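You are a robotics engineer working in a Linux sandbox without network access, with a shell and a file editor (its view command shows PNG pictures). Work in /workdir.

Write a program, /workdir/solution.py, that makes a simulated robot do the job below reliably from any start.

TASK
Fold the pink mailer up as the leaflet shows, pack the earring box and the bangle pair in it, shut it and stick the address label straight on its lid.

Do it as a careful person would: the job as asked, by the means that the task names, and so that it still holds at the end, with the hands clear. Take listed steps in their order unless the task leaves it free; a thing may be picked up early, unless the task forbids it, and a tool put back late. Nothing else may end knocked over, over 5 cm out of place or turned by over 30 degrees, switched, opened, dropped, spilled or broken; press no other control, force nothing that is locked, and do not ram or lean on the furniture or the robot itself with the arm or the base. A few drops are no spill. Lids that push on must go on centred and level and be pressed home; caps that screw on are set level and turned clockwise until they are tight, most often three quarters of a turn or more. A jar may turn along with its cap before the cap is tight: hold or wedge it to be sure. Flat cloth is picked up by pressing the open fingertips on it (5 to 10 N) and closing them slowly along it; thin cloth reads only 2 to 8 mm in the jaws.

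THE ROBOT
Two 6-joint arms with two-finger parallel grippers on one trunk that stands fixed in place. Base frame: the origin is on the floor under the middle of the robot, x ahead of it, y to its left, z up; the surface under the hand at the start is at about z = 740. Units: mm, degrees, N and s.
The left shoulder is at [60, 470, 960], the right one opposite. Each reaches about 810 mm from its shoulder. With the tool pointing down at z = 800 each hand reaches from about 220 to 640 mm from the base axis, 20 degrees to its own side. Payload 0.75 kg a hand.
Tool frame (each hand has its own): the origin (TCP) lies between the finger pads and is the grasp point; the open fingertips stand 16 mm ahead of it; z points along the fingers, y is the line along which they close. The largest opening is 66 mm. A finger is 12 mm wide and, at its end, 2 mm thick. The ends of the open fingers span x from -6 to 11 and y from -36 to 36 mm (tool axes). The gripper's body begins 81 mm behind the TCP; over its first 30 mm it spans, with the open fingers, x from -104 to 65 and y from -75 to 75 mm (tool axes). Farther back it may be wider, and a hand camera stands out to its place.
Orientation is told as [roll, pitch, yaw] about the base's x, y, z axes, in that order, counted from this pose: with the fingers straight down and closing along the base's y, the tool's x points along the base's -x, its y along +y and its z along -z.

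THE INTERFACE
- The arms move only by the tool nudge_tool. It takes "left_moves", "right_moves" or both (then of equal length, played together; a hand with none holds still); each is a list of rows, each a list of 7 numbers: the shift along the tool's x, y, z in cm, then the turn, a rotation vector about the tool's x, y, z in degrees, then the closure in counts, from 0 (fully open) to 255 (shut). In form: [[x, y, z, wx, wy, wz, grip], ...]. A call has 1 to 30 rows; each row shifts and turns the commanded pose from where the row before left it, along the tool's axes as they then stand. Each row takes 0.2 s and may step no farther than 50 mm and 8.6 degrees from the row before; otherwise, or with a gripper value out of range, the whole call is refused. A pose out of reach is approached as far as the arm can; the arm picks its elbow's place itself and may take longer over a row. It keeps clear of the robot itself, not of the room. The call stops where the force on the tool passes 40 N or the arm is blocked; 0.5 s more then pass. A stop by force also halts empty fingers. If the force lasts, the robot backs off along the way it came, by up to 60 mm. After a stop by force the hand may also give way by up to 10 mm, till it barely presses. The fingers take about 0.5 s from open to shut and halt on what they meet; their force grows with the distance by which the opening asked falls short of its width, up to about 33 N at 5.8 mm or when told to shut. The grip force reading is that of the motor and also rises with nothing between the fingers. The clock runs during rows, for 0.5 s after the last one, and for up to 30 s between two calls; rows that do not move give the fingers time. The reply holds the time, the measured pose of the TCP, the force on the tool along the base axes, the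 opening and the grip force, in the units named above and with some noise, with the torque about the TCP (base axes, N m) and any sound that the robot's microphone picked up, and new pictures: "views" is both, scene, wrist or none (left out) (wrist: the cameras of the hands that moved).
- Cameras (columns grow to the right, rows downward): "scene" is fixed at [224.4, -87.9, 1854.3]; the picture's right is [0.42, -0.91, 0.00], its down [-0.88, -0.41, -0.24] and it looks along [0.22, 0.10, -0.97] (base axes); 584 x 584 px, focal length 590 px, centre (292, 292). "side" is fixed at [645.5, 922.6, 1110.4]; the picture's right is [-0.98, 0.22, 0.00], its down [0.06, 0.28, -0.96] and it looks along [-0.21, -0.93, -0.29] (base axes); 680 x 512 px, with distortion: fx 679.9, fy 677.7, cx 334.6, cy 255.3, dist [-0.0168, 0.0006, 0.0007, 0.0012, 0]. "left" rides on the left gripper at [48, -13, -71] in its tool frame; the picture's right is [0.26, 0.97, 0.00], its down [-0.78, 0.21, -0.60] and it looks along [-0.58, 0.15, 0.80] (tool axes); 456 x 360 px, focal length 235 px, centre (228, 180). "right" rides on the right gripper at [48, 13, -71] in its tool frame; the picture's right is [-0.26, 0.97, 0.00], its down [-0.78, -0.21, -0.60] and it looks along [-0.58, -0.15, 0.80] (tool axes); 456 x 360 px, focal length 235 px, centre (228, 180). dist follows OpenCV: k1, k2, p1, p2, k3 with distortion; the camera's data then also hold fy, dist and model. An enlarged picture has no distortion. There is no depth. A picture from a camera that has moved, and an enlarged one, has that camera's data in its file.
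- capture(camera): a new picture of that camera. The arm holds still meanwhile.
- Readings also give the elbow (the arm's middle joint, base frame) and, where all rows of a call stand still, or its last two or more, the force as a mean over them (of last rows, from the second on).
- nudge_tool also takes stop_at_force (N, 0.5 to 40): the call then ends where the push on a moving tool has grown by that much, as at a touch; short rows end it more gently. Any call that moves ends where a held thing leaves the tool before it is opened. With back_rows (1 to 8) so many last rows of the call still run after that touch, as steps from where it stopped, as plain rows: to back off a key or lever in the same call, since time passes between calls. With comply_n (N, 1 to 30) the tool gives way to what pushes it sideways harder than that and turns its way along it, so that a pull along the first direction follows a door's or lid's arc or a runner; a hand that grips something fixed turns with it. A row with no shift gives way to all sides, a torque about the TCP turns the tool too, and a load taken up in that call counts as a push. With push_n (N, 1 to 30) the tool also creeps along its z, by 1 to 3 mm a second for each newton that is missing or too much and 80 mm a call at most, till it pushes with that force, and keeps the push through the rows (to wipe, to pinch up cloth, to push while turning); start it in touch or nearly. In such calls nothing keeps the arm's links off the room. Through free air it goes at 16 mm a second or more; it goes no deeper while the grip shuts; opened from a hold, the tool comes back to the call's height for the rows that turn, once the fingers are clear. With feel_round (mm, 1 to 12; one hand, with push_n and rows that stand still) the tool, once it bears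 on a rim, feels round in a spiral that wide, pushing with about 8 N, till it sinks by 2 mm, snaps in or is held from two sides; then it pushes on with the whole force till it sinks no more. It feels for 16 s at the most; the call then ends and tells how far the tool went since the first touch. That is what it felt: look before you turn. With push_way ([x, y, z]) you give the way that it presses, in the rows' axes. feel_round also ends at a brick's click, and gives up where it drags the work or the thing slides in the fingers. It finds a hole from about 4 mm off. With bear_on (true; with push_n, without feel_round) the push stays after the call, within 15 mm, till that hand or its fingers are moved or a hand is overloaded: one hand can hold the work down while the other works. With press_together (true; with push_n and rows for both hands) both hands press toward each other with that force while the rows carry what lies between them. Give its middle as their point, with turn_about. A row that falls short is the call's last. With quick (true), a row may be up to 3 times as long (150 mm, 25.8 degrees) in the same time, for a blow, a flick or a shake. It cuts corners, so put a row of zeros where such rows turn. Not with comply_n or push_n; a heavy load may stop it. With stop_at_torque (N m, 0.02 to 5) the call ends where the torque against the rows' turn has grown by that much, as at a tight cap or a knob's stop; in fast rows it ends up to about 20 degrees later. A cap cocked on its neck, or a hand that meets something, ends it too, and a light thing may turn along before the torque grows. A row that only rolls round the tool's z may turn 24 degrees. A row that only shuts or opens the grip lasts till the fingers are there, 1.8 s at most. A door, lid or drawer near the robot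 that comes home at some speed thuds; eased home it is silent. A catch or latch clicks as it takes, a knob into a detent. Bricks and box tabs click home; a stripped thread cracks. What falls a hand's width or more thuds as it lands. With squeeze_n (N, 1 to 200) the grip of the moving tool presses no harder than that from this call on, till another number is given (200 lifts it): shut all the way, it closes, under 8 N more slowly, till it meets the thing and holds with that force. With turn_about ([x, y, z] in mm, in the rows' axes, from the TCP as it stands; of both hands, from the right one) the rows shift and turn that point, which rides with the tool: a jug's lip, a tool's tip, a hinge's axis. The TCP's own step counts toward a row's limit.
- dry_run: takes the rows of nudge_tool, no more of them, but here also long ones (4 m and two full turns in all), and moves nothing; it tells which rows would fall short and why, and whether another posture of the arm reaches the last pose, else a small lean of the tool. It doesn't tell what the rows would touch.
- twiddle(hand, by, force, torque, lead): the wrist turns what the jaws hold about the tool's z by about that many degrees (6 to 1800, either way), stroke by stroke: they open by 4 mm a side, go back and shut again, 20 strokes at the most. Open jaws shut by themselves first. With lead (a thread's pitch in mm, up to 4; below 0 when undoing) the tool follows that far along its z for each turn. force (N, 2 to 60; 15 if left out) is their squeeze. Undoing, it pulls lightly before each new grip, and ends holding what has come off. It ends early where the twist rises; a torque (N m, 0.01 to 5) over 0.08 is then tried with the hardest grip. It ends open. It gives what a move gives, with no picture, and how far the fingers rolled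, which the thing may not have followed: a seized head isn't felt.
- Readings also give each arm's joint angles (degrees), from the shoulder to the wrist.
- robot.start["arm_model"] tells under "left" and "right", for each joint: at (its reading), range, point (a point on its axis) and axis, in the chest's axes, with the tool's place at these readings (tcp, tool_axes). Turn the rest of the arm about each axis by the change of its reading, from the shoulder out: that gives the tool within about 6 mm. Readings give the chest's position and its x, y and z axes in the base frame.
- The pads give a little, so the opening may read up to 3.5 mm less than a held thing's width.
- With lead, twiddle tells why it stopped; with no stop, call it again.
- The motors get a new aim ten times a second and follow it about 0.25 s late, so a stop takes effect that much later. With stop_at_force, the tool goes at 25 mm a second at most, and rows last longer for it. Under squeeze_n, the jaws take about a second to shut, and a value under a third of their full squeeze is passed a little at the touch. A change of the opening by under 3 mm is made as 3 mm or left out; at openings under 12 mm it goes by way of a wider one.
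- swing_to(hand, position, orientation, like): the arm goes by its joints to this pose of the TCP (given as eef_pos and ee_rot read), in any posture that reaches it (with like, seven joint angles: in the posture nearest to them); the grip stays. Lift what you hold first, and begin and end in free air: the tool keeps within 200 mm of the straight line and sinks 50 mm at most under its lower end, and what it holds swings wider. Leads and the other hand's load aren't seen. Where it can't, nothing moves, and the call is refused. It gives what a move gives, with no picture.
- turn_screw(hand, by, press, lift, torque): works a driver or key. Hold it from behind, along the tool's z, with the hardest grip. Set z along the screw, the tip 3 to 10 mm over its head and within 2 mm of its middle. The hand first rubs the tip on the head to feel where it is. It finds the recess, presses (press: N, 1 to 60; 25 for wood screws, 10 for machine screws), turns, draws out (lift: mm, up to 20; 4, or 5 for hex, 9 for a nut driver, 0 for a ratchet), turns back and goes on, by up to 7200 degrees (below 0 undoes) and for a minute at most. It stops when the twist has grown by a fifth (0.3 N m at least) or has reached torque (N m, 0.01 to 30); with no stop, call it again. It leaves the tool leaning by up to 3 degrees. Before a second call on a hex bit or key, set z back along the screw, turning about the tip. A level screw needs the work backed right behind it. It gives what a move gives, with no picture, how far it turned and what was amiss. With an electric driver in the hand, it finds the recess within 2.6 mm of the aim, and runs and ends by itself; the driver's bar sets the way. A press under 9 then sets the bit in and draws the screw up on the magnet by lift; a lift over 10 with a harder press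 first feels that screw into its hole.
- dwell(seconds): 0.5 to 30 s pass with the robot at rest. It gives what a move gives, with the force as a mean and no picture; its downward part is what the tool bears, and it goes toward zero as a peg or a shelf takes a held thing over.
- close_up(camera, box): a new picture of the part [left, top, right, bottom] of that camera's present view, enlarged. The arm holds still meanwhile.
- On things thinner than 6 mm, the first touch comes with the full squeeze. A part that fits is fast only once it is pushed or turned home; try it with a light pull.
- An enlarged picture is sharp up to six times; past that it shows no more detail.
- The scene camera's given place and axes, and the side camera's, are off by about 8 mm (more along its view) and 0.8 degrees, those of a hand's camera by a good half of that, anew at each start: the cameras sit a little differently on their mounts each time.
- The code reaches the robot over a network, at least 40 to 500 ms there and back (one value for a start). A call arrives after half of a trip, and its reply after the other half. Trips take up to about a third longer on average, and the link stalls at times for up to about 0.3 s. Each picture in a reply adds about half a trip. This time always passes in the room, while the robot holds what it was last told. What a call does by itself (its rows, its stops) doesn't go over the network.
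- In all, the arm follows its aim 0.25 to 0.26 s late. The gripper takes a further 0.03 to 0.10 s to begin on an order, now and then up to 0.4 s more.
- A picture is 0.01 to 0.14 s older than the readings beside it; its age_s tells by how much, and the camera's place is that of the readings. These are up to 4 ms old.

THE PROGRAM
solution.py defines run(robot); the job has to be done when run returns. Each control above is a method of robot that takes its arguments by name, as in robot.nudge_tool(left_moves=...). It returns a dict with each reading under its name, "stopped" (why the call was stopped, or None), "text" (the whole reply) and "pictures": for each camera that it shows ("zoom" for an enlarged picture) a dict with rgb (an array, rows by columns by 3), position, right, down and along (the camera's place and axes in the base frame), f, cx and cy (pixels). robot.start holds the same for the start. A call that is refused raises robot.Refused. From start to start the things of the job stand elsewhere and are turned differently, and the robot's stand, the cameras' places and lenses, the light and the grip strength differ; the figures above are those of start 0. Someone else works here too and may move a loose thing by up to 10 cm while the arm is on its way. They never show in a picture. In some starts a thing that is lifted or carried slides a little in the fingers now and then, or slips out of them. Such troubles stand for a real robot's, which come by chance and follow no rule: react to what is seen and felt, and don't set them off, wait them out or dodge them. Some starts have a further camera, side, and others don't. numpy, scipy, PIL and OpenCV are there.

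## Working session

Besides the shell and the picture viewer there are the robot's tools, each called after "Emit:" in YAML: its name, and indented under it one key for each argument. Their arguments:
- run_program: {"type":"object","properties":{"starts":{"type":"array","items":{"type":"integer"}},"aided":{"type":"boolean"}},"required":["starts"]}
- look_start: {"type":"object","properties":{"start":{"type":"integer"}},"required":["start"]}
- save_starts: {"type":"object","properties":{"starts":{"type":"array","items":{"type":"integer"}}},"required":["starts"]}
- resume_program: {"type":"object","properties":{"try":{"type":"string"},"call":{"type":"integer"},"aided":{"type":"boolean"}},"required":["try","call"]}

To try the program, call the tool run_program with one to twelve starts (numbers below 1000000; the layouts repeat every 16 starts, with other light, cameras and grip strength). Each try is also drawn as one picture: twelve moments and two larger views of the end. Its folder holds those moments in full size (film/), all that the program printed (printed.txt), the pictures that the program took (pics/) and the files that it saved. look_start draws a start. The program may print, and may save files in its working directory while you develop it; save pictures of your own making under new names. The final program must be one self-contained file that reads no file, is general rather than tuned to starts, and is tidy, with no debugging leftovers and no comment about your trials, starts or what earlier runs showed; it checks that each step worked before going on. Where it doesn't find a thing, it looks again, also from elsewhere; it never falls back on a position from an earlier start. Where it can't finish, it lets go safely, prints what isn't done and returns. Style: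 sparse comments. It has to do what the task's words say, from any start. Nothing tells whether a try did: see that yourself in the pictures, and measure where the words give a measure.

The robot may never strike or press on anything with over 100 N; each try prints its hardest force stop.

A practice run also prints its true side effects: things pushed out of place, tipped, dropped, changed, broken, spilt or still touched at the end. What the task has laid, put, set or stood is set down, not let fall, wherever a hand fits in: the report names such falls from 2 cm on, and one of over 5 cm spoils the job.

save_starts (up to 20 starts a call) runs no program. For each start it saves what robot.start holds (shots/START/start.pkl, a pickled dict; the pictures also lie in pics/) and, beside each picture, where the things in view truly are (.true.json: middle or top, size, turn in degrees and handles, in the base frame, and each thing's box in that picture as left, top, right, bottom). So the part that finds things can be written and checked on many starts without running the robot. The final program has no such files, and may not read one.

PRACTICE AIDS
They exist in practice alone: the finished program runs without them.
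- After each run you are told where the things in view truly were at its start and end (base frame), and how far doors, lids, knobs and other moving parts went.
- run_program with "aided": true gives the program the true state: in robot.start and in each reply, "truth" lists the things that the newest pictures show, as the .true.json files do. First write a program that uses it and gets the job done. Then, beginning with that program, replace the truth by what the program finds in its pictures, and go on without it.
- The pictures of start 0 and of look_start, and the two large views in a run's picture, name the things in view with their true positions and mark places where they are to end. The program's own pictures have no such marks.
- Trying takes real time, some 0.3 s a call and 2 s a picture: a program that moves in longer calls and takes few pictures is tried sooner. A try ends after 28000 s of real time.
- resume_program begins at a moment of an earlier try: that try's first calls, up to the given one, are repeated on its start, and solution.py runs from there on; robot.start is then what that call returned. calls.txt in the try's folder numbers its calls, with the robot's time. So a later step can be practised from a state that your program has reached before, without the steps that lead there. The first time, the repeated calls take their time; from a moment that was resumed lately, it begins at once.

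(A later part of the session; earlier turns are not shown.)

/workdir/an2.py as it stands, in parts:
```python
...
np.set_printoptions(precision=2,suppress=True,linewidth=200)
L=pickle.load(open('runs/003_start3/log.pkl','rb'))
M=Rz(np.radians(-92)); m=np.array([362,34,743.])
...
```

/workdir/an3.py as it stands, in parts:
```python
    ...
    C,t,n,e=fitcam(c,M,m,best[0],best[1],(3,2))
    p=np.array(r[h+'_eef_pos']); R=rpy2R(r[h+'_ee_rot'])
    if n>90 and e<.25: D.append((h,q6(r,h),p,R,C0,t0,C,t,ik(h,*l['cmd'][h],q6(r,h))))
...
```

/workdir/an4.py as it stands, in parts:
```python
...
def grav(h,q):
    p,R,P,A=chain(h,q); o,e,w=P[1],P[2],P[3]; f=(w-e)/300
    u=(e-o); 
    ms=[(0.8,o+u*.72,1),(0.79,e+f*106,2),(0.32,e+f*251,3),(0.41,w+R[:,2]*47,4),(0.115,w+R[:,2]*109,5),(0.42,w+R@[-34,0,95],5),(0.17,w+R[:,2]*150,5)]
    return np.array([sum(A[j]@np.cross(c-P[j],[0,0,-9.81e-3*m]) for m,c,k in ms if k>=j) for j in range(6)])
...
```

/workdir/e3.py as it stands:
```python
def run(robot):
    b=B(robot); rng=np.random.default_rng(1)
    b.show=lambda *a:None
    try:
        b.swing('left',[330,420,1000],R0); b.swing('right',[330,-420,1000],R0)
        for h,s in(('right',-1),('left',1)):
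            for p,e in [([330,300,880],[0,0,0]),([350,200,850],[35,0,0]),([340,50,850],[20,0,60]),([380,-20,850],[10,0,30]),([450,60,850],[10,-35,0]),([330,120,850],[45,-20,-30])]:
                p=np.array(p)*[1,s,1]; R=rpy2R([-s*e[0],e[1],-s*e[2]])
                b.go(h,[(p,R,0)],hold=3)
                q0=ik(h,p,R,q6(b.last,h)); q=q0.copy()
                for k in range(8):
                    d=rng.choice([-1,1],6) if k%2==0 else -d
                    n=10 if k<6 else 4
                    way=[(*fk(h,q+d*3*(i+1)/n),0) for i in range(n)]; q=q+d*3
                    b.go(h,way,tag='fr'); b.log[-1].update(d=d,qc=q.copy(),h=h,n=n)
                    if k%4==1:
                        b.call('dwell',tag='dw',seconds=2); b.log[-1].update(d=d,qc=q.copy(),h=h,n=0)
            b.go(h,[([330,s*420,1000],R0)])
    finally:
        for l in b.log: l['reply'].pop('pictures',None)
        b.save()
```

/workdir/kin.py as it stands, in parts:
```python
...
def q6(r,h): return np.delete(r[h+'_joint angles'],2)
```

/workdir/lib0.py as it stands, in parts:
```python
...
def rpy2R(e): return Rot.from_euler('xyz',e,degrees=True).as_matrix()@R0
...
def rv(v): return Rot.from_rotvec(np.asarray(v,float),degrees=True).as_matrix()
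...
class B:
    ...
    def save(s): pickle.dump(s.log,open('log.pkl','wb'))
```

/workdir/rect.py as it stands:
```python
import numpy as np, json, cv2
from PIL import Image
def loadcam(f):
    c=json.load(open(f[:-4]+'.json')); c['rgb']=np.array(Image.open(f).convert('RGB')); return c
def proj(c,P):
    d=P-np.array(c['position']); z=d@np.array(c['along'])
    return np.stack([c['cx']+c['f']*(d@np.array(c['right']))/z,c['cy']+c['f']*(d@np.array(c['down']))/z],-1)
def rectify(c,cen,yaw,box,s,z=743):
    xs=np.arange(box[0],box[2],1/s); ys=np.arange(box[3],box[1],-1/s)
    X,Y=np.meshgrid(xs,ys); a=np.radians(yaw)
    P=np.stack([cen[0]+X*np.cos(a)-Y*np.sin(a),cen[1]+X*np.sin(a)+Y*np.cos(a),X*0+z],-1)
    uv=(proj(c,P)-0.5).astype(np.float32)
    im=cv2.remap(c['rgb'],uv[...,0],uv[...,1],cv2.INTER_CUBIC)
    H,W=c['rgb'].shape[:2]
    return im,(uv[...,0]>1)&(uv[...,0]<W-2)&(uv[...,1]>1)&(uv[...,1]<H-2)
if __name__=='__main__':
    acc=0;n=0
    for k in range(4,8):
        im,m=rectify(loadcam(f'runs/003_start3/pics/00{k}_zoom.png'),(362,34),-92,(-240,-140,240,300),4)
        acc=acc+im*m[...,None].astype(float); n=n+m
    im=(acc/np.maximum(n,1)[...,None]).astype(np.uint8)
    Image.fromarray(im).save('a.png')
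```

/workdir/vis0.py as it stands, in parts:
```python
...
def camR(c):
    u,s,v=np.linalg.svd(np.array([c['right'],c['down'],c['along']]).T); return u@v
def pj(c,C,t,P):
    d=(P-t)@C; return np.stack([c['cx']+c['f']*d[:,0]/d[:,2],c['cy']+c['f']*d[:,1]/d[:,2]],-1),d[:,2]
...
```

Emit:
run_program:
  starts: [3,10,1,6]

```text
start 3: the program ran to its end; ended at 328 s after 136 calls; force stops 0; side effects: none; picture: runs/005_start3/film.png
truly, at the start (base frame, mm): pink mailer middle [362.0, 34.0, 741.0], turned -92.0 degrees; earring box middle [585.0, 383.0, 760.0], turned -49.0 degrees; pink mailer inside top [366.0, 33.0, 743.0], turned -92.0 degrees; bangle pair middle [499.0, 322.0, 761.0], turned -55.0 degrees; address label middle [447.0, -332.0, 815.0], turned -85.0 degrees; pink mailer left inner wall middle [369.0, 217.0, 741.0], turned to -0.0 degrees (shut 90.0, open 0.0); pink mailer left wall top middle [368.0, 183.0, 741.0], turned to -0.0 degrees (shut 90.0, open 0.0); pink mailer left outer wall middle [366.0, 148.0, 741.0], turned to -0.0 degrees (shut 90.0, open 0.0); pink mailer left front ear middle [284.0, 139.0, 741.0], turned to -0.0 degrees (shut 90.0, open 0.0); pink mailer left back ear middle [447.0, 133.0, 741.0], turned to 0.0 degrees (shut 90.0, open 0.0); pink mailer left lid wing middle [530.0, 122.0, 741.0], turned to 0.0 degrees (shut 90.0, open 0.0); pink mailer front wall middle [279.0, 37.0, 741.0], turned to 0.0 degrees (shut 90.0, open 0.0); pink mailer right front ear middle [277.0, -66.0, 741.0], turned to -0.0 degrees (shut 90.0, open 0.0); pink mailer back wall middle [445.0, 30.0, 741.0], turned to -0.0 degrees (shut 90.0, open 0.0); order board middle [540.0, 351.0, 745.0], turned -55.0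 degrees; pink mailer right outer wall middle [358.0, -81.0, 741.0], turned to -0.0 degrees (shut 90.0, open 0.0)
truly, at the end (base frame, mm): pink mailer middle [362.0, 34.0, 741.0], turned -92.0 degrees; earring box middle [585.0, 383.0, 760.0], turned -49.0 degrees; pink mailer inside top [366.0, 33.0, 743.0], turned -92.0 degrees; bangle pair middle [499.0, 322.0, 761.0], turned -55.0 degrees; address label middle [447.0, -332.0, 815.0], turned -85.0 degrees; label feeder middle [494.0, -328.0, 777.0], turned -85.0 degrees; pink mailer left inner wall middle [369.0, 217.0, 741.0], turned to -0.0 degrees (shut 90.0, open 0.0); order board middle [540.0, 351.0, 745.0], turned -55.0 degrees; pink mailer left wall top middle [368.0, 183.0, 741.0], turned to -0.0 degrees (shut 90.0, open 0.0); pink mailer right inner wall middle [355.0, -150.0, 741.0], turned to -0.0 degrees (shut 90.0, open 0.0); pink mailer left outer wall middle [366.0, 148.0, 741.0], turned to -0.0 degrees (shut 90.0, open 0.0); pink mailer left front ear middle [284.0, 139.0, 741.0], turned to -0.0 degrees (shut 90.0, open 0.0); pink mailer left back ear middle [447.0, 133.0, 741.0], turned to 0.0 degrees (shut 90.0, open 0.0); pink mailer right wall top middle [356.0, -116.0, 741.0], turned to -0.0 degrees (shut 90.0, open 0.0); pink mailer right outer wall middle [358.0, -81.0, 741.0], turned to -0.0 degrees (shut 90.0, open 0.0); pink mailer left lid wing middle [530.0, 122.0, 741.0], turned to 0.0 degrees (shut 90.0, open 0.0)
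truly, parts that move: pink mailer left inner wall turns from 90 (shut) to 0 (open) degrees: -0 at the start, -0 to -0 on the way, -0 at the end; pink mailer left wall top turns from 90 (shut) to 0 (open) degrees: -0 at the start, -0 to -0 on the way, -0 at the end; pink mailer left outer wall turns from 90 (shut) to 0 (open) degrees: -0 at the start, -0 to -0 on the way, -0 at the end; pink mailer left front ear turns from 90 (shut) to 0 (open) degrees: -0 at the start, -0 to -0 on the way, -0 at the end; pink mailer left back ear turns from 90 (shut) to 0 (open) degrees: 0 at the start, 0 to 0 on the way, 0 at the end; pink mailer left lid wing turns from 90 (shut) to 0 (open) degrees: 0 at the start, 0 to 0 on the way, 0 at the end; pink mailer front wall turns from 90 (shut) to 0 (open) degrees: 0 at the start, 0 to 0 on the way, 0 at the end; pink mailer right front ear turns from 90 (shut) to 0 (open) degrees: -0 at the start, -0 to -0 on the way, -0 at the end

start 10: the program ran to its end; ended at 316 s after 136 calls; force stops 0; side effects: none; picture: runs/005_start10/film.png
truly, at the start (base frame, mm): pink mailer middle [293.0, 7.0, 741.0], turned -88.0 degrees; earring box middle [357.0, 300.0, 760.0], turned 118.0 degrees; pink mailer inside top [297.0, 7.0, 743.0], turned -88.0 degrees; bangle pair middle [454.0, 339.0, 761.0], turned 112.0 degrees; address label middle [402.0, -362.0, 815.0], turned -100.0 degrees; order board middle [408.0, 320.0, 745.0], turned 112.0 degrees; pink mailer left inner wall middle [286.0, 191.0, 741.0], turned to -0.0 degrees (shut 90.0, open 0.0); pink mailer left wall top middle [287.0, 157.0, 741.0], turned to -0.0 degrees (shut 90.0, open 0.0); pink mailer left back ear middle [371.0, 113.0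, 741.0], turned to 0.0 degrees (shut 90.0, open 0.0); pink mailer right back ear middle [378.0, -92.0, 741.0], turned to 0.0 degrees (shut 90.0, open 0.0); pink mailer right outer wall middle [297.0, -108.0, 741.0], turned to -0.0 degrees (shut 90.0, open 0.0); pink mailer right wall top middle [299.0, -142.0, 741.0], turned to -0.0 degrees (shut 90.0, open 0.0); pink mailer left outer wall middle [289.0, 122.0, 741.0], turned to -0.0 degrees (shut 90.0, open 0.0); pink mailer right inner wall middle [300.0, -176.0, 741.0], turned to -0.0 degrees (shut 90.0, open 0.0); pink mailer left lid wing middle [454.0, 108.0, 741.0], turned to 0.0 degrees (shut 90.0, open 0.0); pink mailer back wall middle [376.0, 10.0, 741.0], turned to -0.0 degrees (shut 90.0, open 0.0)
truly, at the end (base frame, mm): pink mailer middle [293.0, 7.0, 741.0], turned -88.0 degrees; earring box middle [357.0, 300.0, 760.0], turned 118.0 degrees; pink mailer inside top [297.0, 7.0, 743.0], turned -88.0 degrees; bangle pair middle [454.0, 339.0, 761.0], turned 112.0 degrees; address label middle [402.0, -362.0, 815.0], turned -100.0 degrees; label feeder middle [449.0, -370.0, 777.0], turned -100.0 degrees; order board middle [408.0, 320.0, 745.0], turned 112.0 degrees; pink mailer left inner wall middle [286.0, 191.0, 741.0], turned to -0.0 degrees (shut 90.0, open 0.0); pink mailer right inner wall middle [300.0, -176.0, 741.0], turned to -0.0 degrees (shut 90.0, open 0.0); pink mailer left wall top middle [287.0, 157.0, 741.0], turned to -0.0 degrees (shut 90.0, open 0.0); pink mailer right wall top middle [299.0, -142.0, 741.0], turned to -0.0 degrees (shut 90.0, open 0.0); pink mailer left outer wall middle [289.0, 122.0, 741.0], turned to -0.0 degrees (shut 90.0, open 0.0); pink mailer left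 back ear middle [371.0, 113.0, 741.0], turned to 0.0 degrees (shut 90.0, open 0.0); pink mailer right outer wall middle [297.0, -108.0, 741.0], turned to -0.0 degrees (shut 90.0, open 0.0); pink mailer left lid wing middle [454.0, 108.0, 741.0], turned to 0.0 degrees (shut 90.0, open 0.0); pink mailer right back ear middle [378.0, -92.0, 741.0], turned to 0.0 degrees (shut 90.0, open 0.0)
truly, parts that move: pink mailer left inner wall turns from 90 (shut) to 0 (open) degrees: -0 at the start, -0 to -0 on the way, -0 at the end; pink mailer left wall top turns from 90 (shut) to 0 (open) degrees: -0 at the start, -0 to -0 on the way, -0 at the end; pink mailer left back ear turns from 90 (shut) to 0 (open) degrees: 0 at the start, 0 to 0 on the way, 0 at the end; pink mailer right back ear turns from 90 (shut) to 0 (open) degrees: 0 at the start, 0 to 0 on the way, 0 at the end; pink mailer right outer wall turns from 90 (shut) to 0 (open) degrees: -0 at the start, -0 to -0 on the way, -0 at the end; pink mailer right wall top turns from 90 (shut) to 0 (open) degrees: -0 at the start, -0 to -0 on the way, -0 at the end; pink mailer left outer wall turns from 90 (shut) to 0 (open) degrees: -0 at the start, -0 to -0 on the way, -0 at the end; pink mailer right inner wall turns from 90 (shut) to 0 (open) degrees: -0 at the start, -0 to -0 on the way, -0 at the end

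start 1: the program ran to its end; ended at 335 s after 136 calls; force stops 0; side effects: none; picture: runs/005_start1/film.png
truly, at the start (base frame, mm): pink mailer middle [290.0, 32.0, 741.0], turned -78.0 degrees; earring box middle [358.0, 451.0, 760.0], turned -30.0 degrees; pink mailer inside top [294.0, 33.0, 743.0], turned -78.0 degrees; bangle pair middle [297.0, 365.0, 761.0], turned -36.0 degrees; address label middle [396.0, -325.0, 815.0], turned -67.0 degrees; pink mailer right back ear middle [392.0, -51.0, 741.0], turned to 0.0 degrees (shut 90.0, open 0.0); pink mailer right outer wall middle [315.0, -81.0, 741.0], turned to -0.0 degrees (shut 90.0, open 0.0); pink mailer back wall middle [371.0, 50.0, 741.0], turned to -0.0 degrees (shut 90.0, open 0.0); pink mailer right wall top middle [322.0, -115.0, 741.0], turned to -0.0 degrees (shut 90.0, open 0.0); pink mailer right inner wall middle [330.0, -148.0, 741.0], turned to -0.0 degrees (shut 90.0, open 0.0); pink mailer right lid wing middle [471.0, -26.0, 741.0], turned to 0.0 degrees (shut 90.0, open 0.0); pink mailer right front ear middle [232.0, -86.0, 741.0], turned to -0.0 degrees (shut 90.0, open 0.0); pink mailer lid middle [451.0, 67.0, 741.0], turned to -0.0 degrees (shut 90.0, open 0.0); pink mailer front wall middle [209.0, 14.0, 741.0], turned to 0.0 degrees (shut 90.0, open 0.0); pink mailer left back ear middle [348.0, 149.0, 741.0], turned to 0.0 degrees (shut 90.0, open 0.0); order board middle [326.0, 406.0, 745.0], turned -36.0 degrees
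truly, at the end (base frame, mm): pink mailer middle [290.0, 32.0, 741.0], turned -78.0 degrees; earring box middle [358.0, 451.0, 760.0], turned -30.0 degrees; pink mailer inside top [294.0, 33.0, 743.0], turned -78.0 degrees; bangle pair middle [297.0, 365.0, 761.0], turned -36.0 degrees; address label middle [396.0, -325.0, 815.0], turned -67.0 degrees; label feeder middle [440.0, -306.0, 777.0], turned -67.0 degrees; order board middle [326.0, 406.0, 745.0], turned -36.0 degrees; pink mailer left inner wall middle [251.0, 211.0, 741.0], turned to -0.0 degrees (shut 90.0, open 0.0); pink mailer left wall top middle [258.0, 178.0, 741.0], turned to -0.0 degrees (shut 90.0, open 0.0); pink mailer left back ear middle [348.0, 149.0, 741.0], turned to 0.0 degrees (shut 90.0, open 0.0); pink mailer left lid wing middle [430.0, 160.0, 741.0], turned to 0.0 degrees (shut 90.0, open 0.0); pink mailer right inner wall middle [330.0, -148.0, 741.0], turned to -0.0 degrees (shut 90.0, open 0.0); pink mailer left outer wall middle [265.0, 144.0, 741.0], turned to -0.0 degrees (shut 90.0, open 0.0); pink mailer right wall top middle [322.0, -115.0, 741.0], turned to -0.0 degrees (shut 90.0, open 0.0); pink mailer right outer wall middle [315.0, -81.0, 741.0], turned to -0.0 degrees (shut 90.0, open 0.0); pink mailer left front ear middle [188.0, 114.0, 741.0], turned to -0.0 degrees (shut 90.0, open 0.0)
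truly, parts that move: pink mailer right back ear turns from 90 (shut) to 0 (open) degrees: 0 at the start, 0 to 0 on the way, 0 at the end; pink mailer right outer wall turns from 90 (shut) to 0 (open) degrees: -0 at the start, -0 to -0 on the way, -0 at the end; pink mailer back wall turns from 90 (shut) to 0 (open) degrees: -0 at the start, -0 to -0 on the way, -0 at the end; pink mailer right wall top turns from 90 (shut) to 0 (open) degrees: -0 at the start, -0 to -0 on the way, -0 at the end; pink mailer right inner wall turns from 90 (shut) to 0 (open) degrees: -0 at the start, -0 to -0 on the way, -0 at the end; pink mailer right lid wing turns from 90 (shut) to 0 (open) degrees: 0 at the start, 0 to 0 on the way, 0 at the end; pink mailer right front ear turns from 90 (shut) to 0 (open) degrees: -0 at the start, -0 to -0 on the way, -0 at the end; pink mailer lid turns from 90 (shut) to 0 (open) degrees: -0 at the start, -0 to -0 on the way, -0 at the end

start 6: the program ran to its end; ended at 322 s after 136 calls; force stops 0; side effects: none; picture: runs/005_start6/film.png
truly, at the start (base frame, mm): pink mailer middle [260.0, -38.0, 741.0], turned -106.0 degrees; earring box middle [307.0, 321.0, 760.0], turned 67.0 degrees; pink mailer inside top [264.0, -39.0, 743.0], turned -106.0 degrees; bangle pair middle [399.0, 270.0, 761.0], turned 61.0 degrees; address label middle [345.0, -370.0, 815.0], turned -74.0 degrees; pink mailer back wall middle [340.0, -61.0, 741.0], turned to -0.0 degrees (shut 90.0, open 0.0); pink mailer right back ear middle [311.0, -159.0, 741.0], turned to 0.0 degrees (shut 90.0, open 0.0); pink mailer lid middle [418.0, -83.0, 741.0], turned to -0.0 degrees (shut 90.0, open 0.0); pink mailer right lid wing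 middle [393.0, -174.0, 741.0], turned to 0.0 degrees (shut 90.0, open 0.0); pink mailer right outer wall middle [229.0, -149.0, 741.0], turned to -0.0 degrees (shut 90.0, open 0.0); pink mailer left back ear middle [366.0, 38.0, 741.0], turned to 0.0 degrees (shut 90.0, open 0.0); pink mailer left lid wing middle [444.0, 9.0, 741.0], turned to 0.0 degrees (shut 90.0, open 0.0); pink mailer right wall top middle [220.0, -183.0, 741.0], turned to -0.0 degrees (shut 90.0, open 0.0); pink mailer tuck flap middle [493.0, -103.0, 741.0], turned to -0.0 degrees (shut 90.0, open 0.0); pink mailer left outer wall middle [291.0, 72.0, 741.0], turned to -0.0 degrees (shut 90.0, open 0.0); pink mailer front wall middle [180.0, -16.0, 741.0], turned to 0.0 degrees (shut 90.0, open 0.0)
truly, at the end (base frame, mm): pink mailer middle [260.0, -38.0, 741.0], turned -106.0 degrees; earring box middle [307.0, 321.0, 760.0], turned 67.0 degrees; pink mailer inside top [264.0, -39.0, 743.0], turned -106.0 degrees; bangle pair middle [399.0, 270.0, 761.0], turned 61.0 degrees; address label middle [345.0, -370.0, 815.0], turned -74.0 degrees; label feeder middle [392.0, -356.0, 777.0], turned -74.0 degrees; order board middle [355.0, 295.0, 745.0], turned 61.0 degrees; pink mailer right lid wing middle [393.0, -174.0, 741.0], turned to 0.0 degrees (shut 90.0, open 0.0); pink mailer right inner wall middle [210.0, -215.0, 741.0], turned to -0.0 degrees (shut 90.0, open 0.0); pink mailer right back ear middle [311.0, -159.0, 741.0], turned to 0.0 degrees (shut 90.0, open 0.0); pink mailer left inner wall middle [309.0, 139.0, 741.0], turned to -0.0 degrees (shut 90.0, open 0.0); pink mailer right wall top middle [220.0, -183.0, 741.0], turned to -0.0 degrees (shut 90.0, open 0.0); pink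 mailer right outer wall middle [229.0, -149.0, 741.0], turned to -0.0 degrees (shut 90.0, open 0.0); pink mailer left wall top middle [300.0, 106.0, 741.0], turned to -0.0 degrees (shut 90.0, open 0.0); pink mailer lid middle [418.0, -83.0, 741.0], turned to -0.0 degrees (shut 90.0, open 0.0); pink mailer tuck flap middle [493.0, -103.0, 741.0], turned to -0.0 degrees (shut 90.0, open 0.0)
truly, parts that move: pink mailer back wall turns from 90 (shut) to 0 (open) degrees: -0 at the start, -0 to -0 on the way, -0 at the end; pink mailer right back ear turns from 90 (shut) to 0 (open) degrees: 0 at the start, 0 to 0 on the way, 0 at the end; pink mailer lid turns from 90 (shut) to 0 (open) degrees: -0 at the start, -0 to -0 on the way, -0 at the end; pink mailer right lid wing turns from 90 (shut) to 0 (open) degrees: 0 at the start, 0 to 0 on the way, 0 at the end; pink mailer right outer wall turns from 90 (shut) to 0 (open) degrees: -0 at the start, -0 to -0 on the way, -0 at the end; pink mailer left back ear turns from 90 (shut) to 0 (open) degrees: 0 at the start, 0 to 0 on the way, 0 at the end; pink mailer left lid wing turns from 90 (shut) to 0 (open) degrees: 0 at the start, 0 to 0 on the way, 0 at the end; pink mailer right wall top turns from 90 (shut) to 0 (open) degrees: -0 at the start, -0 to -0 on the way, -0 at the end
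```

```bash
cd /workdir; cat > an5.py <<'E'
from an4 import *
import glob
for f in sorted(glob.glob('runs/005*/log.pkl')):
    L=pickle.load(open(f,'rb'))
    for h in('left','right'):
        d=[l for l in L if l['tag']=='fr' and l['h']==h and l['n']==10]
        E=np.array([q6(l['reply'],h)-l['qc'] for l in d]); S=np.array([l['d'] for l in d]); G=np.array([grav(h,l['qc']) for l in d])
        o=[]
        for j in range(6):
            A=np.stack([np.ones(len(d)),G[:,j],-S[:,j],-S[:,j]*abs(G[:,j])],1)
            x=np.linalg.lstsq(A,E[:,j],rcond=None)[0]; o.append(f'{x} {(A@x-E[:,j]).std():.2f}')
        print(f[5:16],h[0],' | '.join(o))
print(G.min(0),G.max(0))
for i,l in enumerate(L[:30]):
    if l['tag'] in('fr','dw'): print(l['n'],l['d'],q6(l['reply'],l['h'])-l['qc'])
E
python3 an5.py
```

```text
005_start1/ l [-0.36  0.    0.34  0.  ] 0.70 | [ 1.78 -0.05  0.6   0.02] 0.83 | [-15.2    3.41  -1.6    0.37] 2.15 | [ 5.82 17.84 -1.47  4.63] 12.02 | [-0.62  5.54 -0.    0.79] 0.75 | [   5.9  -295.63   -0.53   32.89] 12.53
005_start1/ r [-0.35  0.    0.3   0.  ] 0.60 | [ 1.88 -0.02  0.37  0.03] 0.92 | [-17.91   3.94   0.98  -0.19] 2.69 | [ 6.09 21.6   0.99 -4.4 ] 12.32 | [-0.7   6.95  0.04  0.36] 0.69 | [   6.26 -306.28    0.21    2.65] 12.14
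005_start10 l [-0.3   0.    0.24  0.  ] 0.59 | [ 1.51 -0.02  0.43  0.03] 0.73 | [-14.9    3.33  -1.9    0.46] 2.20 | [ 6.14 18.4  -1.39  4.43] 12.59 | [-0.63  5.72  0.02  0.54] 0.71 | [   6.09 -303.17   -0.43   31.67] 12.64
005_start10 r [-0.31  0.    0.38  0.  ] 0.60 | [ 1.88 -0.03  0.24  0.05] 0.89 | [-17.22   3.79   0.85  -0.13] 2.59 | [ 5.95 21.51  0.95 -4.11] 12.04 | [-0.73  6.78 -0.03  0.38] 0.68 | [   6.17 -301.51    0.12    4.35] 12.03
005_start3/ l [-0.3   0.    0.29  0.  ] 0.65 | [ 1.32 -0.01  0.55  0.02] 0.62 | [-14.16   3.19  -1.55   0.34] 2.03 | [ 6.02 18.15 -1.53  4.79] 12.36 | [-0.64  5.7  -0.08  0.77] 0.70 | [   6.   -298.69   -0.43   31.03] 12.53
005_start3/ r [-0.39  0.    0.38  0.  ] 0.70 | [ 1.98 -0.04  0.33  0.04] 0.87 | [-17.45   3.84   0.77  -0.11] 2.60 | [ 5.92 20.89  1.02 -4.42] 11.80 | [-0.73  7.05 -0.03  0.35] 0.68 | [   5.98 -296.28    0.25   -0.26] 11.80
005_start6/ l [-0.3   0.    0.34  0.  ] 0.63 | [ 1.52 -0.02  0.38  0.04] 0.67 | [-14.41   3.23  -1.35   0.3 ] 2.05 | [ 5.91 18.06 -1.51  4.82] 12.08 | [-0.62  5.69 -0.08  0.7 ] 0.74 | [   5.85 -292.44   -0.43   30.24] 12.37
005_start6/ r [-0.38  0.    0.31  0.  ] 0.67 | [ 1.94 -0.04  0.34  0.03] 0.87 | [-17.8    3.93   0.28  -0.02] 2.62 | [ 6.13 21.55  1.03 -4.21] 12.23 | [-0.73  6.95 -0.08  0.41] 0.67 | [   6.08 -304.32    0.4    -7.14] 12.22
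[ 0.    6.17  3.33 -0.34 -0.74 -0.01] [ 0.   12.58  5.12  0.37  0.33  0.1 ]
10 [-1  1  1  1 -1 -1] [ 0.3   0.24  0.23 -0.1  -0.17  0.1 ]
10 [ 1 -1 -1 -1  1  1] [-0.5   1.24  0.83  0.4   0.03 -0.5 ]
0 [ 1 -1 -1 -1  1  1] [-0.4   1.14  0.73  0.4   0.03 -0.5 ]
10 [ 1  1 -1 -1  1 -1] [-0.3   0.24  0.83  0.2   0.03  0.  ]
10 [-1 -1  1  1 -1  1] [ 0.3   1.44 -0.27 -0.2   0.33 -0.4 ]
10 [-1  1 -1 -1  1  1] [ 0.2   0.24  0.73  0.3   0.03 -0.7 ]
10 [ 1 -1  1  1 -1 -1] [-0.1   1.44 -0.07 -0.2  -0.07  0.2 ]
0 [ 1 -1  1  1 -1 -1] [-0.1   1.34  0.03  0.1  -0.07 -0.1 ]
4 [-1 -1  1  1  1  1] [ 0.2   1.34 -0.27 -0.    0.13 -0.6 ]
4 [ 1  1 -1 -1 -1 -1] [-0.5   0.54  0.43  0.3   0.53  0.1 ]
10 [ 1 -1 -1  1 -1 -1] [-0.49  1.64  0.64 -0.59  0.32  0.54]
10 [-1  1  1 -1  1  1] [ 0.21  0.34 -0.06 -0.09 -0.08 -0.16]
0 [-1  1  1 -1  1  1] [ 0.21  0.44 -0.06 -0.09 -0.08 -0.16]
10 [-1 -1  1 -1 -1 -1] [ 0.11  1.54 -0.36 -0.19  0.22  0.24]
10 [ 1  1 -1  1  1  1] [-0.29  0.34  0.64 -0.19 -0.08 -0.36]
10 [ 1 -1  1 -1 -1  1] [-0.59  1.54 -0.26  0.11  0.62 -0.26]
10 [-1  1 -1  1  1 -1] [ 0.41  0.44  0.64 -0.49 -0.28  0.24]
0 [-1  1 -1  1  1 -1] [ 0.31  0.44  0.54 -0.49 -0.18  0.24]
4 [-1 -1 -1 -1 -1  1] [ 0.01  1.54  0.34 -0.69  0.72  0.24]
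4 [ 1  1  1  1  1 -1] [-0.29  0.34 -0.26 -0.69  0.12  0.84]
10 [ 1  1 -1  1 -1  1] [-0.38  0.74  0.75 -0.29  0.21 -0.23]
10 [-1 -1  1 -1  1 -1] [ 0.32  1.94  0.15 -0.19 -0.39  0.47]
0 [-1 -1  1 -1  1 -1] [ 0.22  1.94  0.25 -0.19 -0.39  0.47]
10 [ 1 -1  1 -1 -1  1] [-0.38  2.04  0.15  0.21  0.01 -0.43]
10 [-1  1 -1  1  1 -1] [ 0.12  0.54  0.65 -0.19  0.01 -0.13]
```

```bash
cd /workdir; cat > an5.py <<'E'
from an4 import *
import glob
for f in sorted(glob.glob('runs/005*/log.pkl')):
    L=pickle.load(open(f,'rb'))
    for h in('left','right'):
        d=[l for l in L if l['tag']=='fr' and l['h']==h and l['n']==10][:30]
        E=np.array([q6(l['reply'],h)-l['qc'] for l in d]); S=np.array([l['d'] for l in d]); G=np.array([grav(h,l['qc']) for l in d])
        o=[]
        for j in range(6):
            A=np.stack([G[:,j] if j else np.ones(len(d)),-S[:,j]]+([-S[:,j]*abs(G[:,j])] if j in(1,) else []),1)
            x=np.linalg.lstsq(A,E[:,j],rcond=None)[0]; o.append(f'{str(x.round(3).tolist())} {(A@x-E[:,j]).std():.2f}')
        print(f[9:16],h[0],' | '.join(o))
d=[l for l in L if l['tag']=='fr' and l['h']==h and l['n']==10]
for l in d[28:33]: print(l['qc'],q6(l['reply'],h),l['reply']['text'].split('\n')[-2:])
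E
python3 an5.py
```

```text
start1/ l [-0.053, 0.307] 0.12 | [0.105, 0.253, 0.049] 0.13 | [0.12, 0.4] 0.24 | [1.038, 0.176] 0.23 | [0.213, 0.163] 0.19 | [1.475, 0.19] 0.29
start1/ r [-0.083, 0.27] 0.09 | [0.134, 0.404, 0.031] 0.18 | [0.055, 0.333] 0.31 | [0.646, 0.099] 0.21 | [1.024, 0.204] 0.25 | [-0.696, 0.3] 0.21
start10 l [-0.043, 0.217] 0.11 | [0.112, 0.128, 0.058] 0.16 | [0.113, 0.494] 0.26 | [0.656, 0.186] 0.16 | [0.583, 0.14] 0.20 | [-0.531, 0.253] 0.25
start10 r [-0.053, 0.36] 0.10 | [0.132, 0.268, 0.047] 0.13 | [0.059, 0.436] 0.25 | [1.06, 0.155] 0.19 | [0.673, 0.132] 0.20 | [0.758, 0.243] 0.21
start3/ l [-0.01, 0.263] 0.10 | [0.105, 0.239, 0.051] 0.12 | [0.128, 0.296] 0.21 | [0.766, 0.145] 0.21 | [0.597, 0.08] 0.21 | [0.258, 0.207] 0.24
start3/ r [-0.083, 0.343] 0.09 | [0.133, 0.389, 0.037] 0.13 | [0.059, 0.46] 0.21 | [0.762, 0.104] 0.17 | [0.969, 0.138] 0.17 | [-1.136, 0.237] 0.30
start6/ l [-0.027, 0.307] 0.10 | [0.11, 0.114, 0.061] 0.12 | [0.113, 0.341] 0.21 | [1.016, 0.186] 0.21 | [0.481, 0.065] 0.19 | [2.046, 0.237] 0.27
start6/ r [-0.087, 0.28] 0.12 | [0.126, 0.341, 0.037] 0.13 | [0.067, 0.386] 0.21 | [0.73, 0.187] 0.15 | [0.876, 0.087] 0.22 | [-1.177, 0.264] 0.26
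[ 50.55  30.66  86.78 -43.49  29.74  83.42] [ 50.6  32.6  87.9 -43.2  29.7  83. ] ['chest position: [-0.1, 0.1, 959.9]', 'chest axes: [[1.0, 0.0, 0.0], [0.0, 1.0, 0.0], [0.0, 0.0, 1.0]]']
[ 53.55  33.66  89.78 -40.49  32.74  80.42] [ 53.2  34.3  89.8 -40.5  32.6  80.2] ['chest position: [-0.1, 0.1, 959.9]', 'chest axes: [[1.0, 0.0, 0.0], [0.0, 1.0, 0.0], [0.0, 0.0, 1.0]]']
[  60.97   11.76  135.42 -141.03   21.9   216.74] [  58.5   15.7  125.9 -107.8   14.1  175.7] ['chest position: [-0.1, 0.1, 959.9]', 'chest axes: [[1.0, 0.0, 0.0], [0.0, 1.0, 0.0], [0.0, 0.0, 1.0]]']
[  57.97   14.76  132.42 -138.03   18.9   213.74] [ 56.4  17.6 123.9 -99.8  13.3 168. ] ['chest position: [-0.1, 0.1, 959.9]', 'chest axes: [[1.0, 0.0, 0.0], [0.0, 1.0, 0.0], [0.0, 0.0, 1.0]]']
[  54.97   17.76  129.42 -135.03   21.9   210.74] [  53.6   20.7  120.8 -103.5   16.2  171.5] ['chest position: [-0.1, 0.1, 959.9]', 'chest axes: [[1.0, 0.0, 0.0], [0.0, 1.0, 0.0], [0.0, 0.0, 1.0]]']
```

```bash
cd /workdir; cat > an6.py <<'E'
from an4 import *
from vis0 import pj, camR
import cv2
from PIL import Image
L=pickle.load(open('runs/003_start3/log.pkl','rb'))
for i in (2,3,4,11,12,35,55,56):
    l=L[i]; print(l['name'],list(l['reply'].get('pictures',{})),[t['name'].replace('pink mailer ','') for t in l['reply'].get('truth',[])])
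# finger overlay
def finger(w,s):
    S=[(16,-3.5,6.5,0,2),(-43,-28,27,4.5,27),(-81,-20,20,7,27)]
    return [np.array([(x0,s*(w/2+y0),z),(x1,s*(w/2+y0),z),(x1,s*(w/2+y1),z),(x0,s*(w/2+y1),z)]) for z,x0,x1,y0,y1 in S]
ims=[]
L=pickle.load(open('runs/004_start1/log.pkl','rb'))
for h,x in (('left',[1.78,-3.19,-0.35,0.06,-0.25,-0.04]),('right',[-3.16,-1.6,5.03,-0.42,0.34,0.06])):
  for l in L:
    if l['tag']=='grip' and h+'_moves' in l['args'] and l['args'][h+'_moves'][0][6] in(0,128,255):
        r=l['reply']; c=r['pictures'][h]; R=rpy2R(r[h+'_ee_rot']); p=np.array(r[h+'_eef_pos'])
        Cm=rv(x[3:])@R.T@camR(c); tm=R.T@(np.array(c['position'])-p)+x[:3]
        I=cv2.resize((255*(c['rgb']/255)**.55).astype(np.uint8),None,fx=4,fy=4,interpolation=cv2.INTER_CUBIC)
        for s in(1,-1):
            F=[(pj(c,Cm,tm,f)[0]*4).astype(np.int32) for f in finger(r[h+'_width'],s)[:2]]
            cv2.polylines(I,F,True,(255,0,0),1)
            for k in range(4): cv2.line(I,tuple(F[0][k].tolist()),tuple(F[1][k].tolist()),(0,255,0),1)
        ims.append(I[300:900,450:1400])
Image.fromarray(np.vstack([np.hstack([ims[i],ims[i+3]]) for i in range(3)])).save('a.png')
E
python3 an6.py
```

```text
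capture ['scene'] ['pink mailer', 'earring box', 'inside', 'bangle pair', 'address label', 'label feeder', 'left inner wall', 'order board', 'left wall top', 'right inner wall', 'left outer wall', 'left front ear', 'right wall top', 'left back ear', 'right outer wall', 'right front ear']
close_up ['zoom'] ['pink mailer', 'earring box', 'inside', 'bangle pair', 'address label', 'label feeder', 'left inner wall', 'order board', 'left wall top', 'right inner wall', 'left outer wall', 'left front ear', 'right wall top', 'left back ear', 'right outer wall', 'right front ear']
close_up ['zoom'] ['pink mailer', 'earring box', 'inside', 'bangle pair', 'address label', 'label feeder', 'left inner wall', 'order board', 'left wall top', 'right inner wall', 'left outer wall', 'left front ear', 'right wall top', 'left back ear', 'right outer wall', 'right front ear']
nudge_tool ['right'] ['pink mailer', 'earring box', 'inside', 'bangle pair', 'address label', 'right front ear', 'right outer wall', 'right wall top', 'front wall', 'right inner wall', 'right back ear', 'back wall', 'left front ear', 'left outer wall', 'right lid wing', 'left back ear']
nudge_tool [] ['pink mailer', 'earring box', 'inside', 'bangle pair', 'address label', 'right front ear', 'right outer wall', 'right wall top', 'front wall', 'right inner wall', 'right back ear', 'back wall', 'left front ear', 'left outer wall', 'right lid wing', 'left back ear']
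nudge_tool ['right'] ['pink mailer', 'earring box', 'inside', 'bangle pair', 'address label', 'front wall', 'right front ear', 'right outer wall', 'right wall top', 'back wall', 'right back ear', 'right inner wall', 'left front ear', 'left outer wall', 'left back ear', 'left wall top']
capture ['side'] ['pink mailer', 'earring box', 'inside', 'bangle pair', 'address label', 'left inner wall', 'order board', 'left wall top', 'label feeder', 'left outer wall', 'left front ear', 'left back ear', 'right inner wall', 'left lid wing', 'right wall top', 'front wall']
close_up ['zoom'] ['pink mailer', 'earring box', 'inside', 'bangle pair', 'address label', 'left inner wall', 'order board', 'left wall top', 'label feeder', 'left outer wall', 'left front ear', 'left back ear', 'right inner wall', 'left lid wing', 'right wall top', 'front wall']
```

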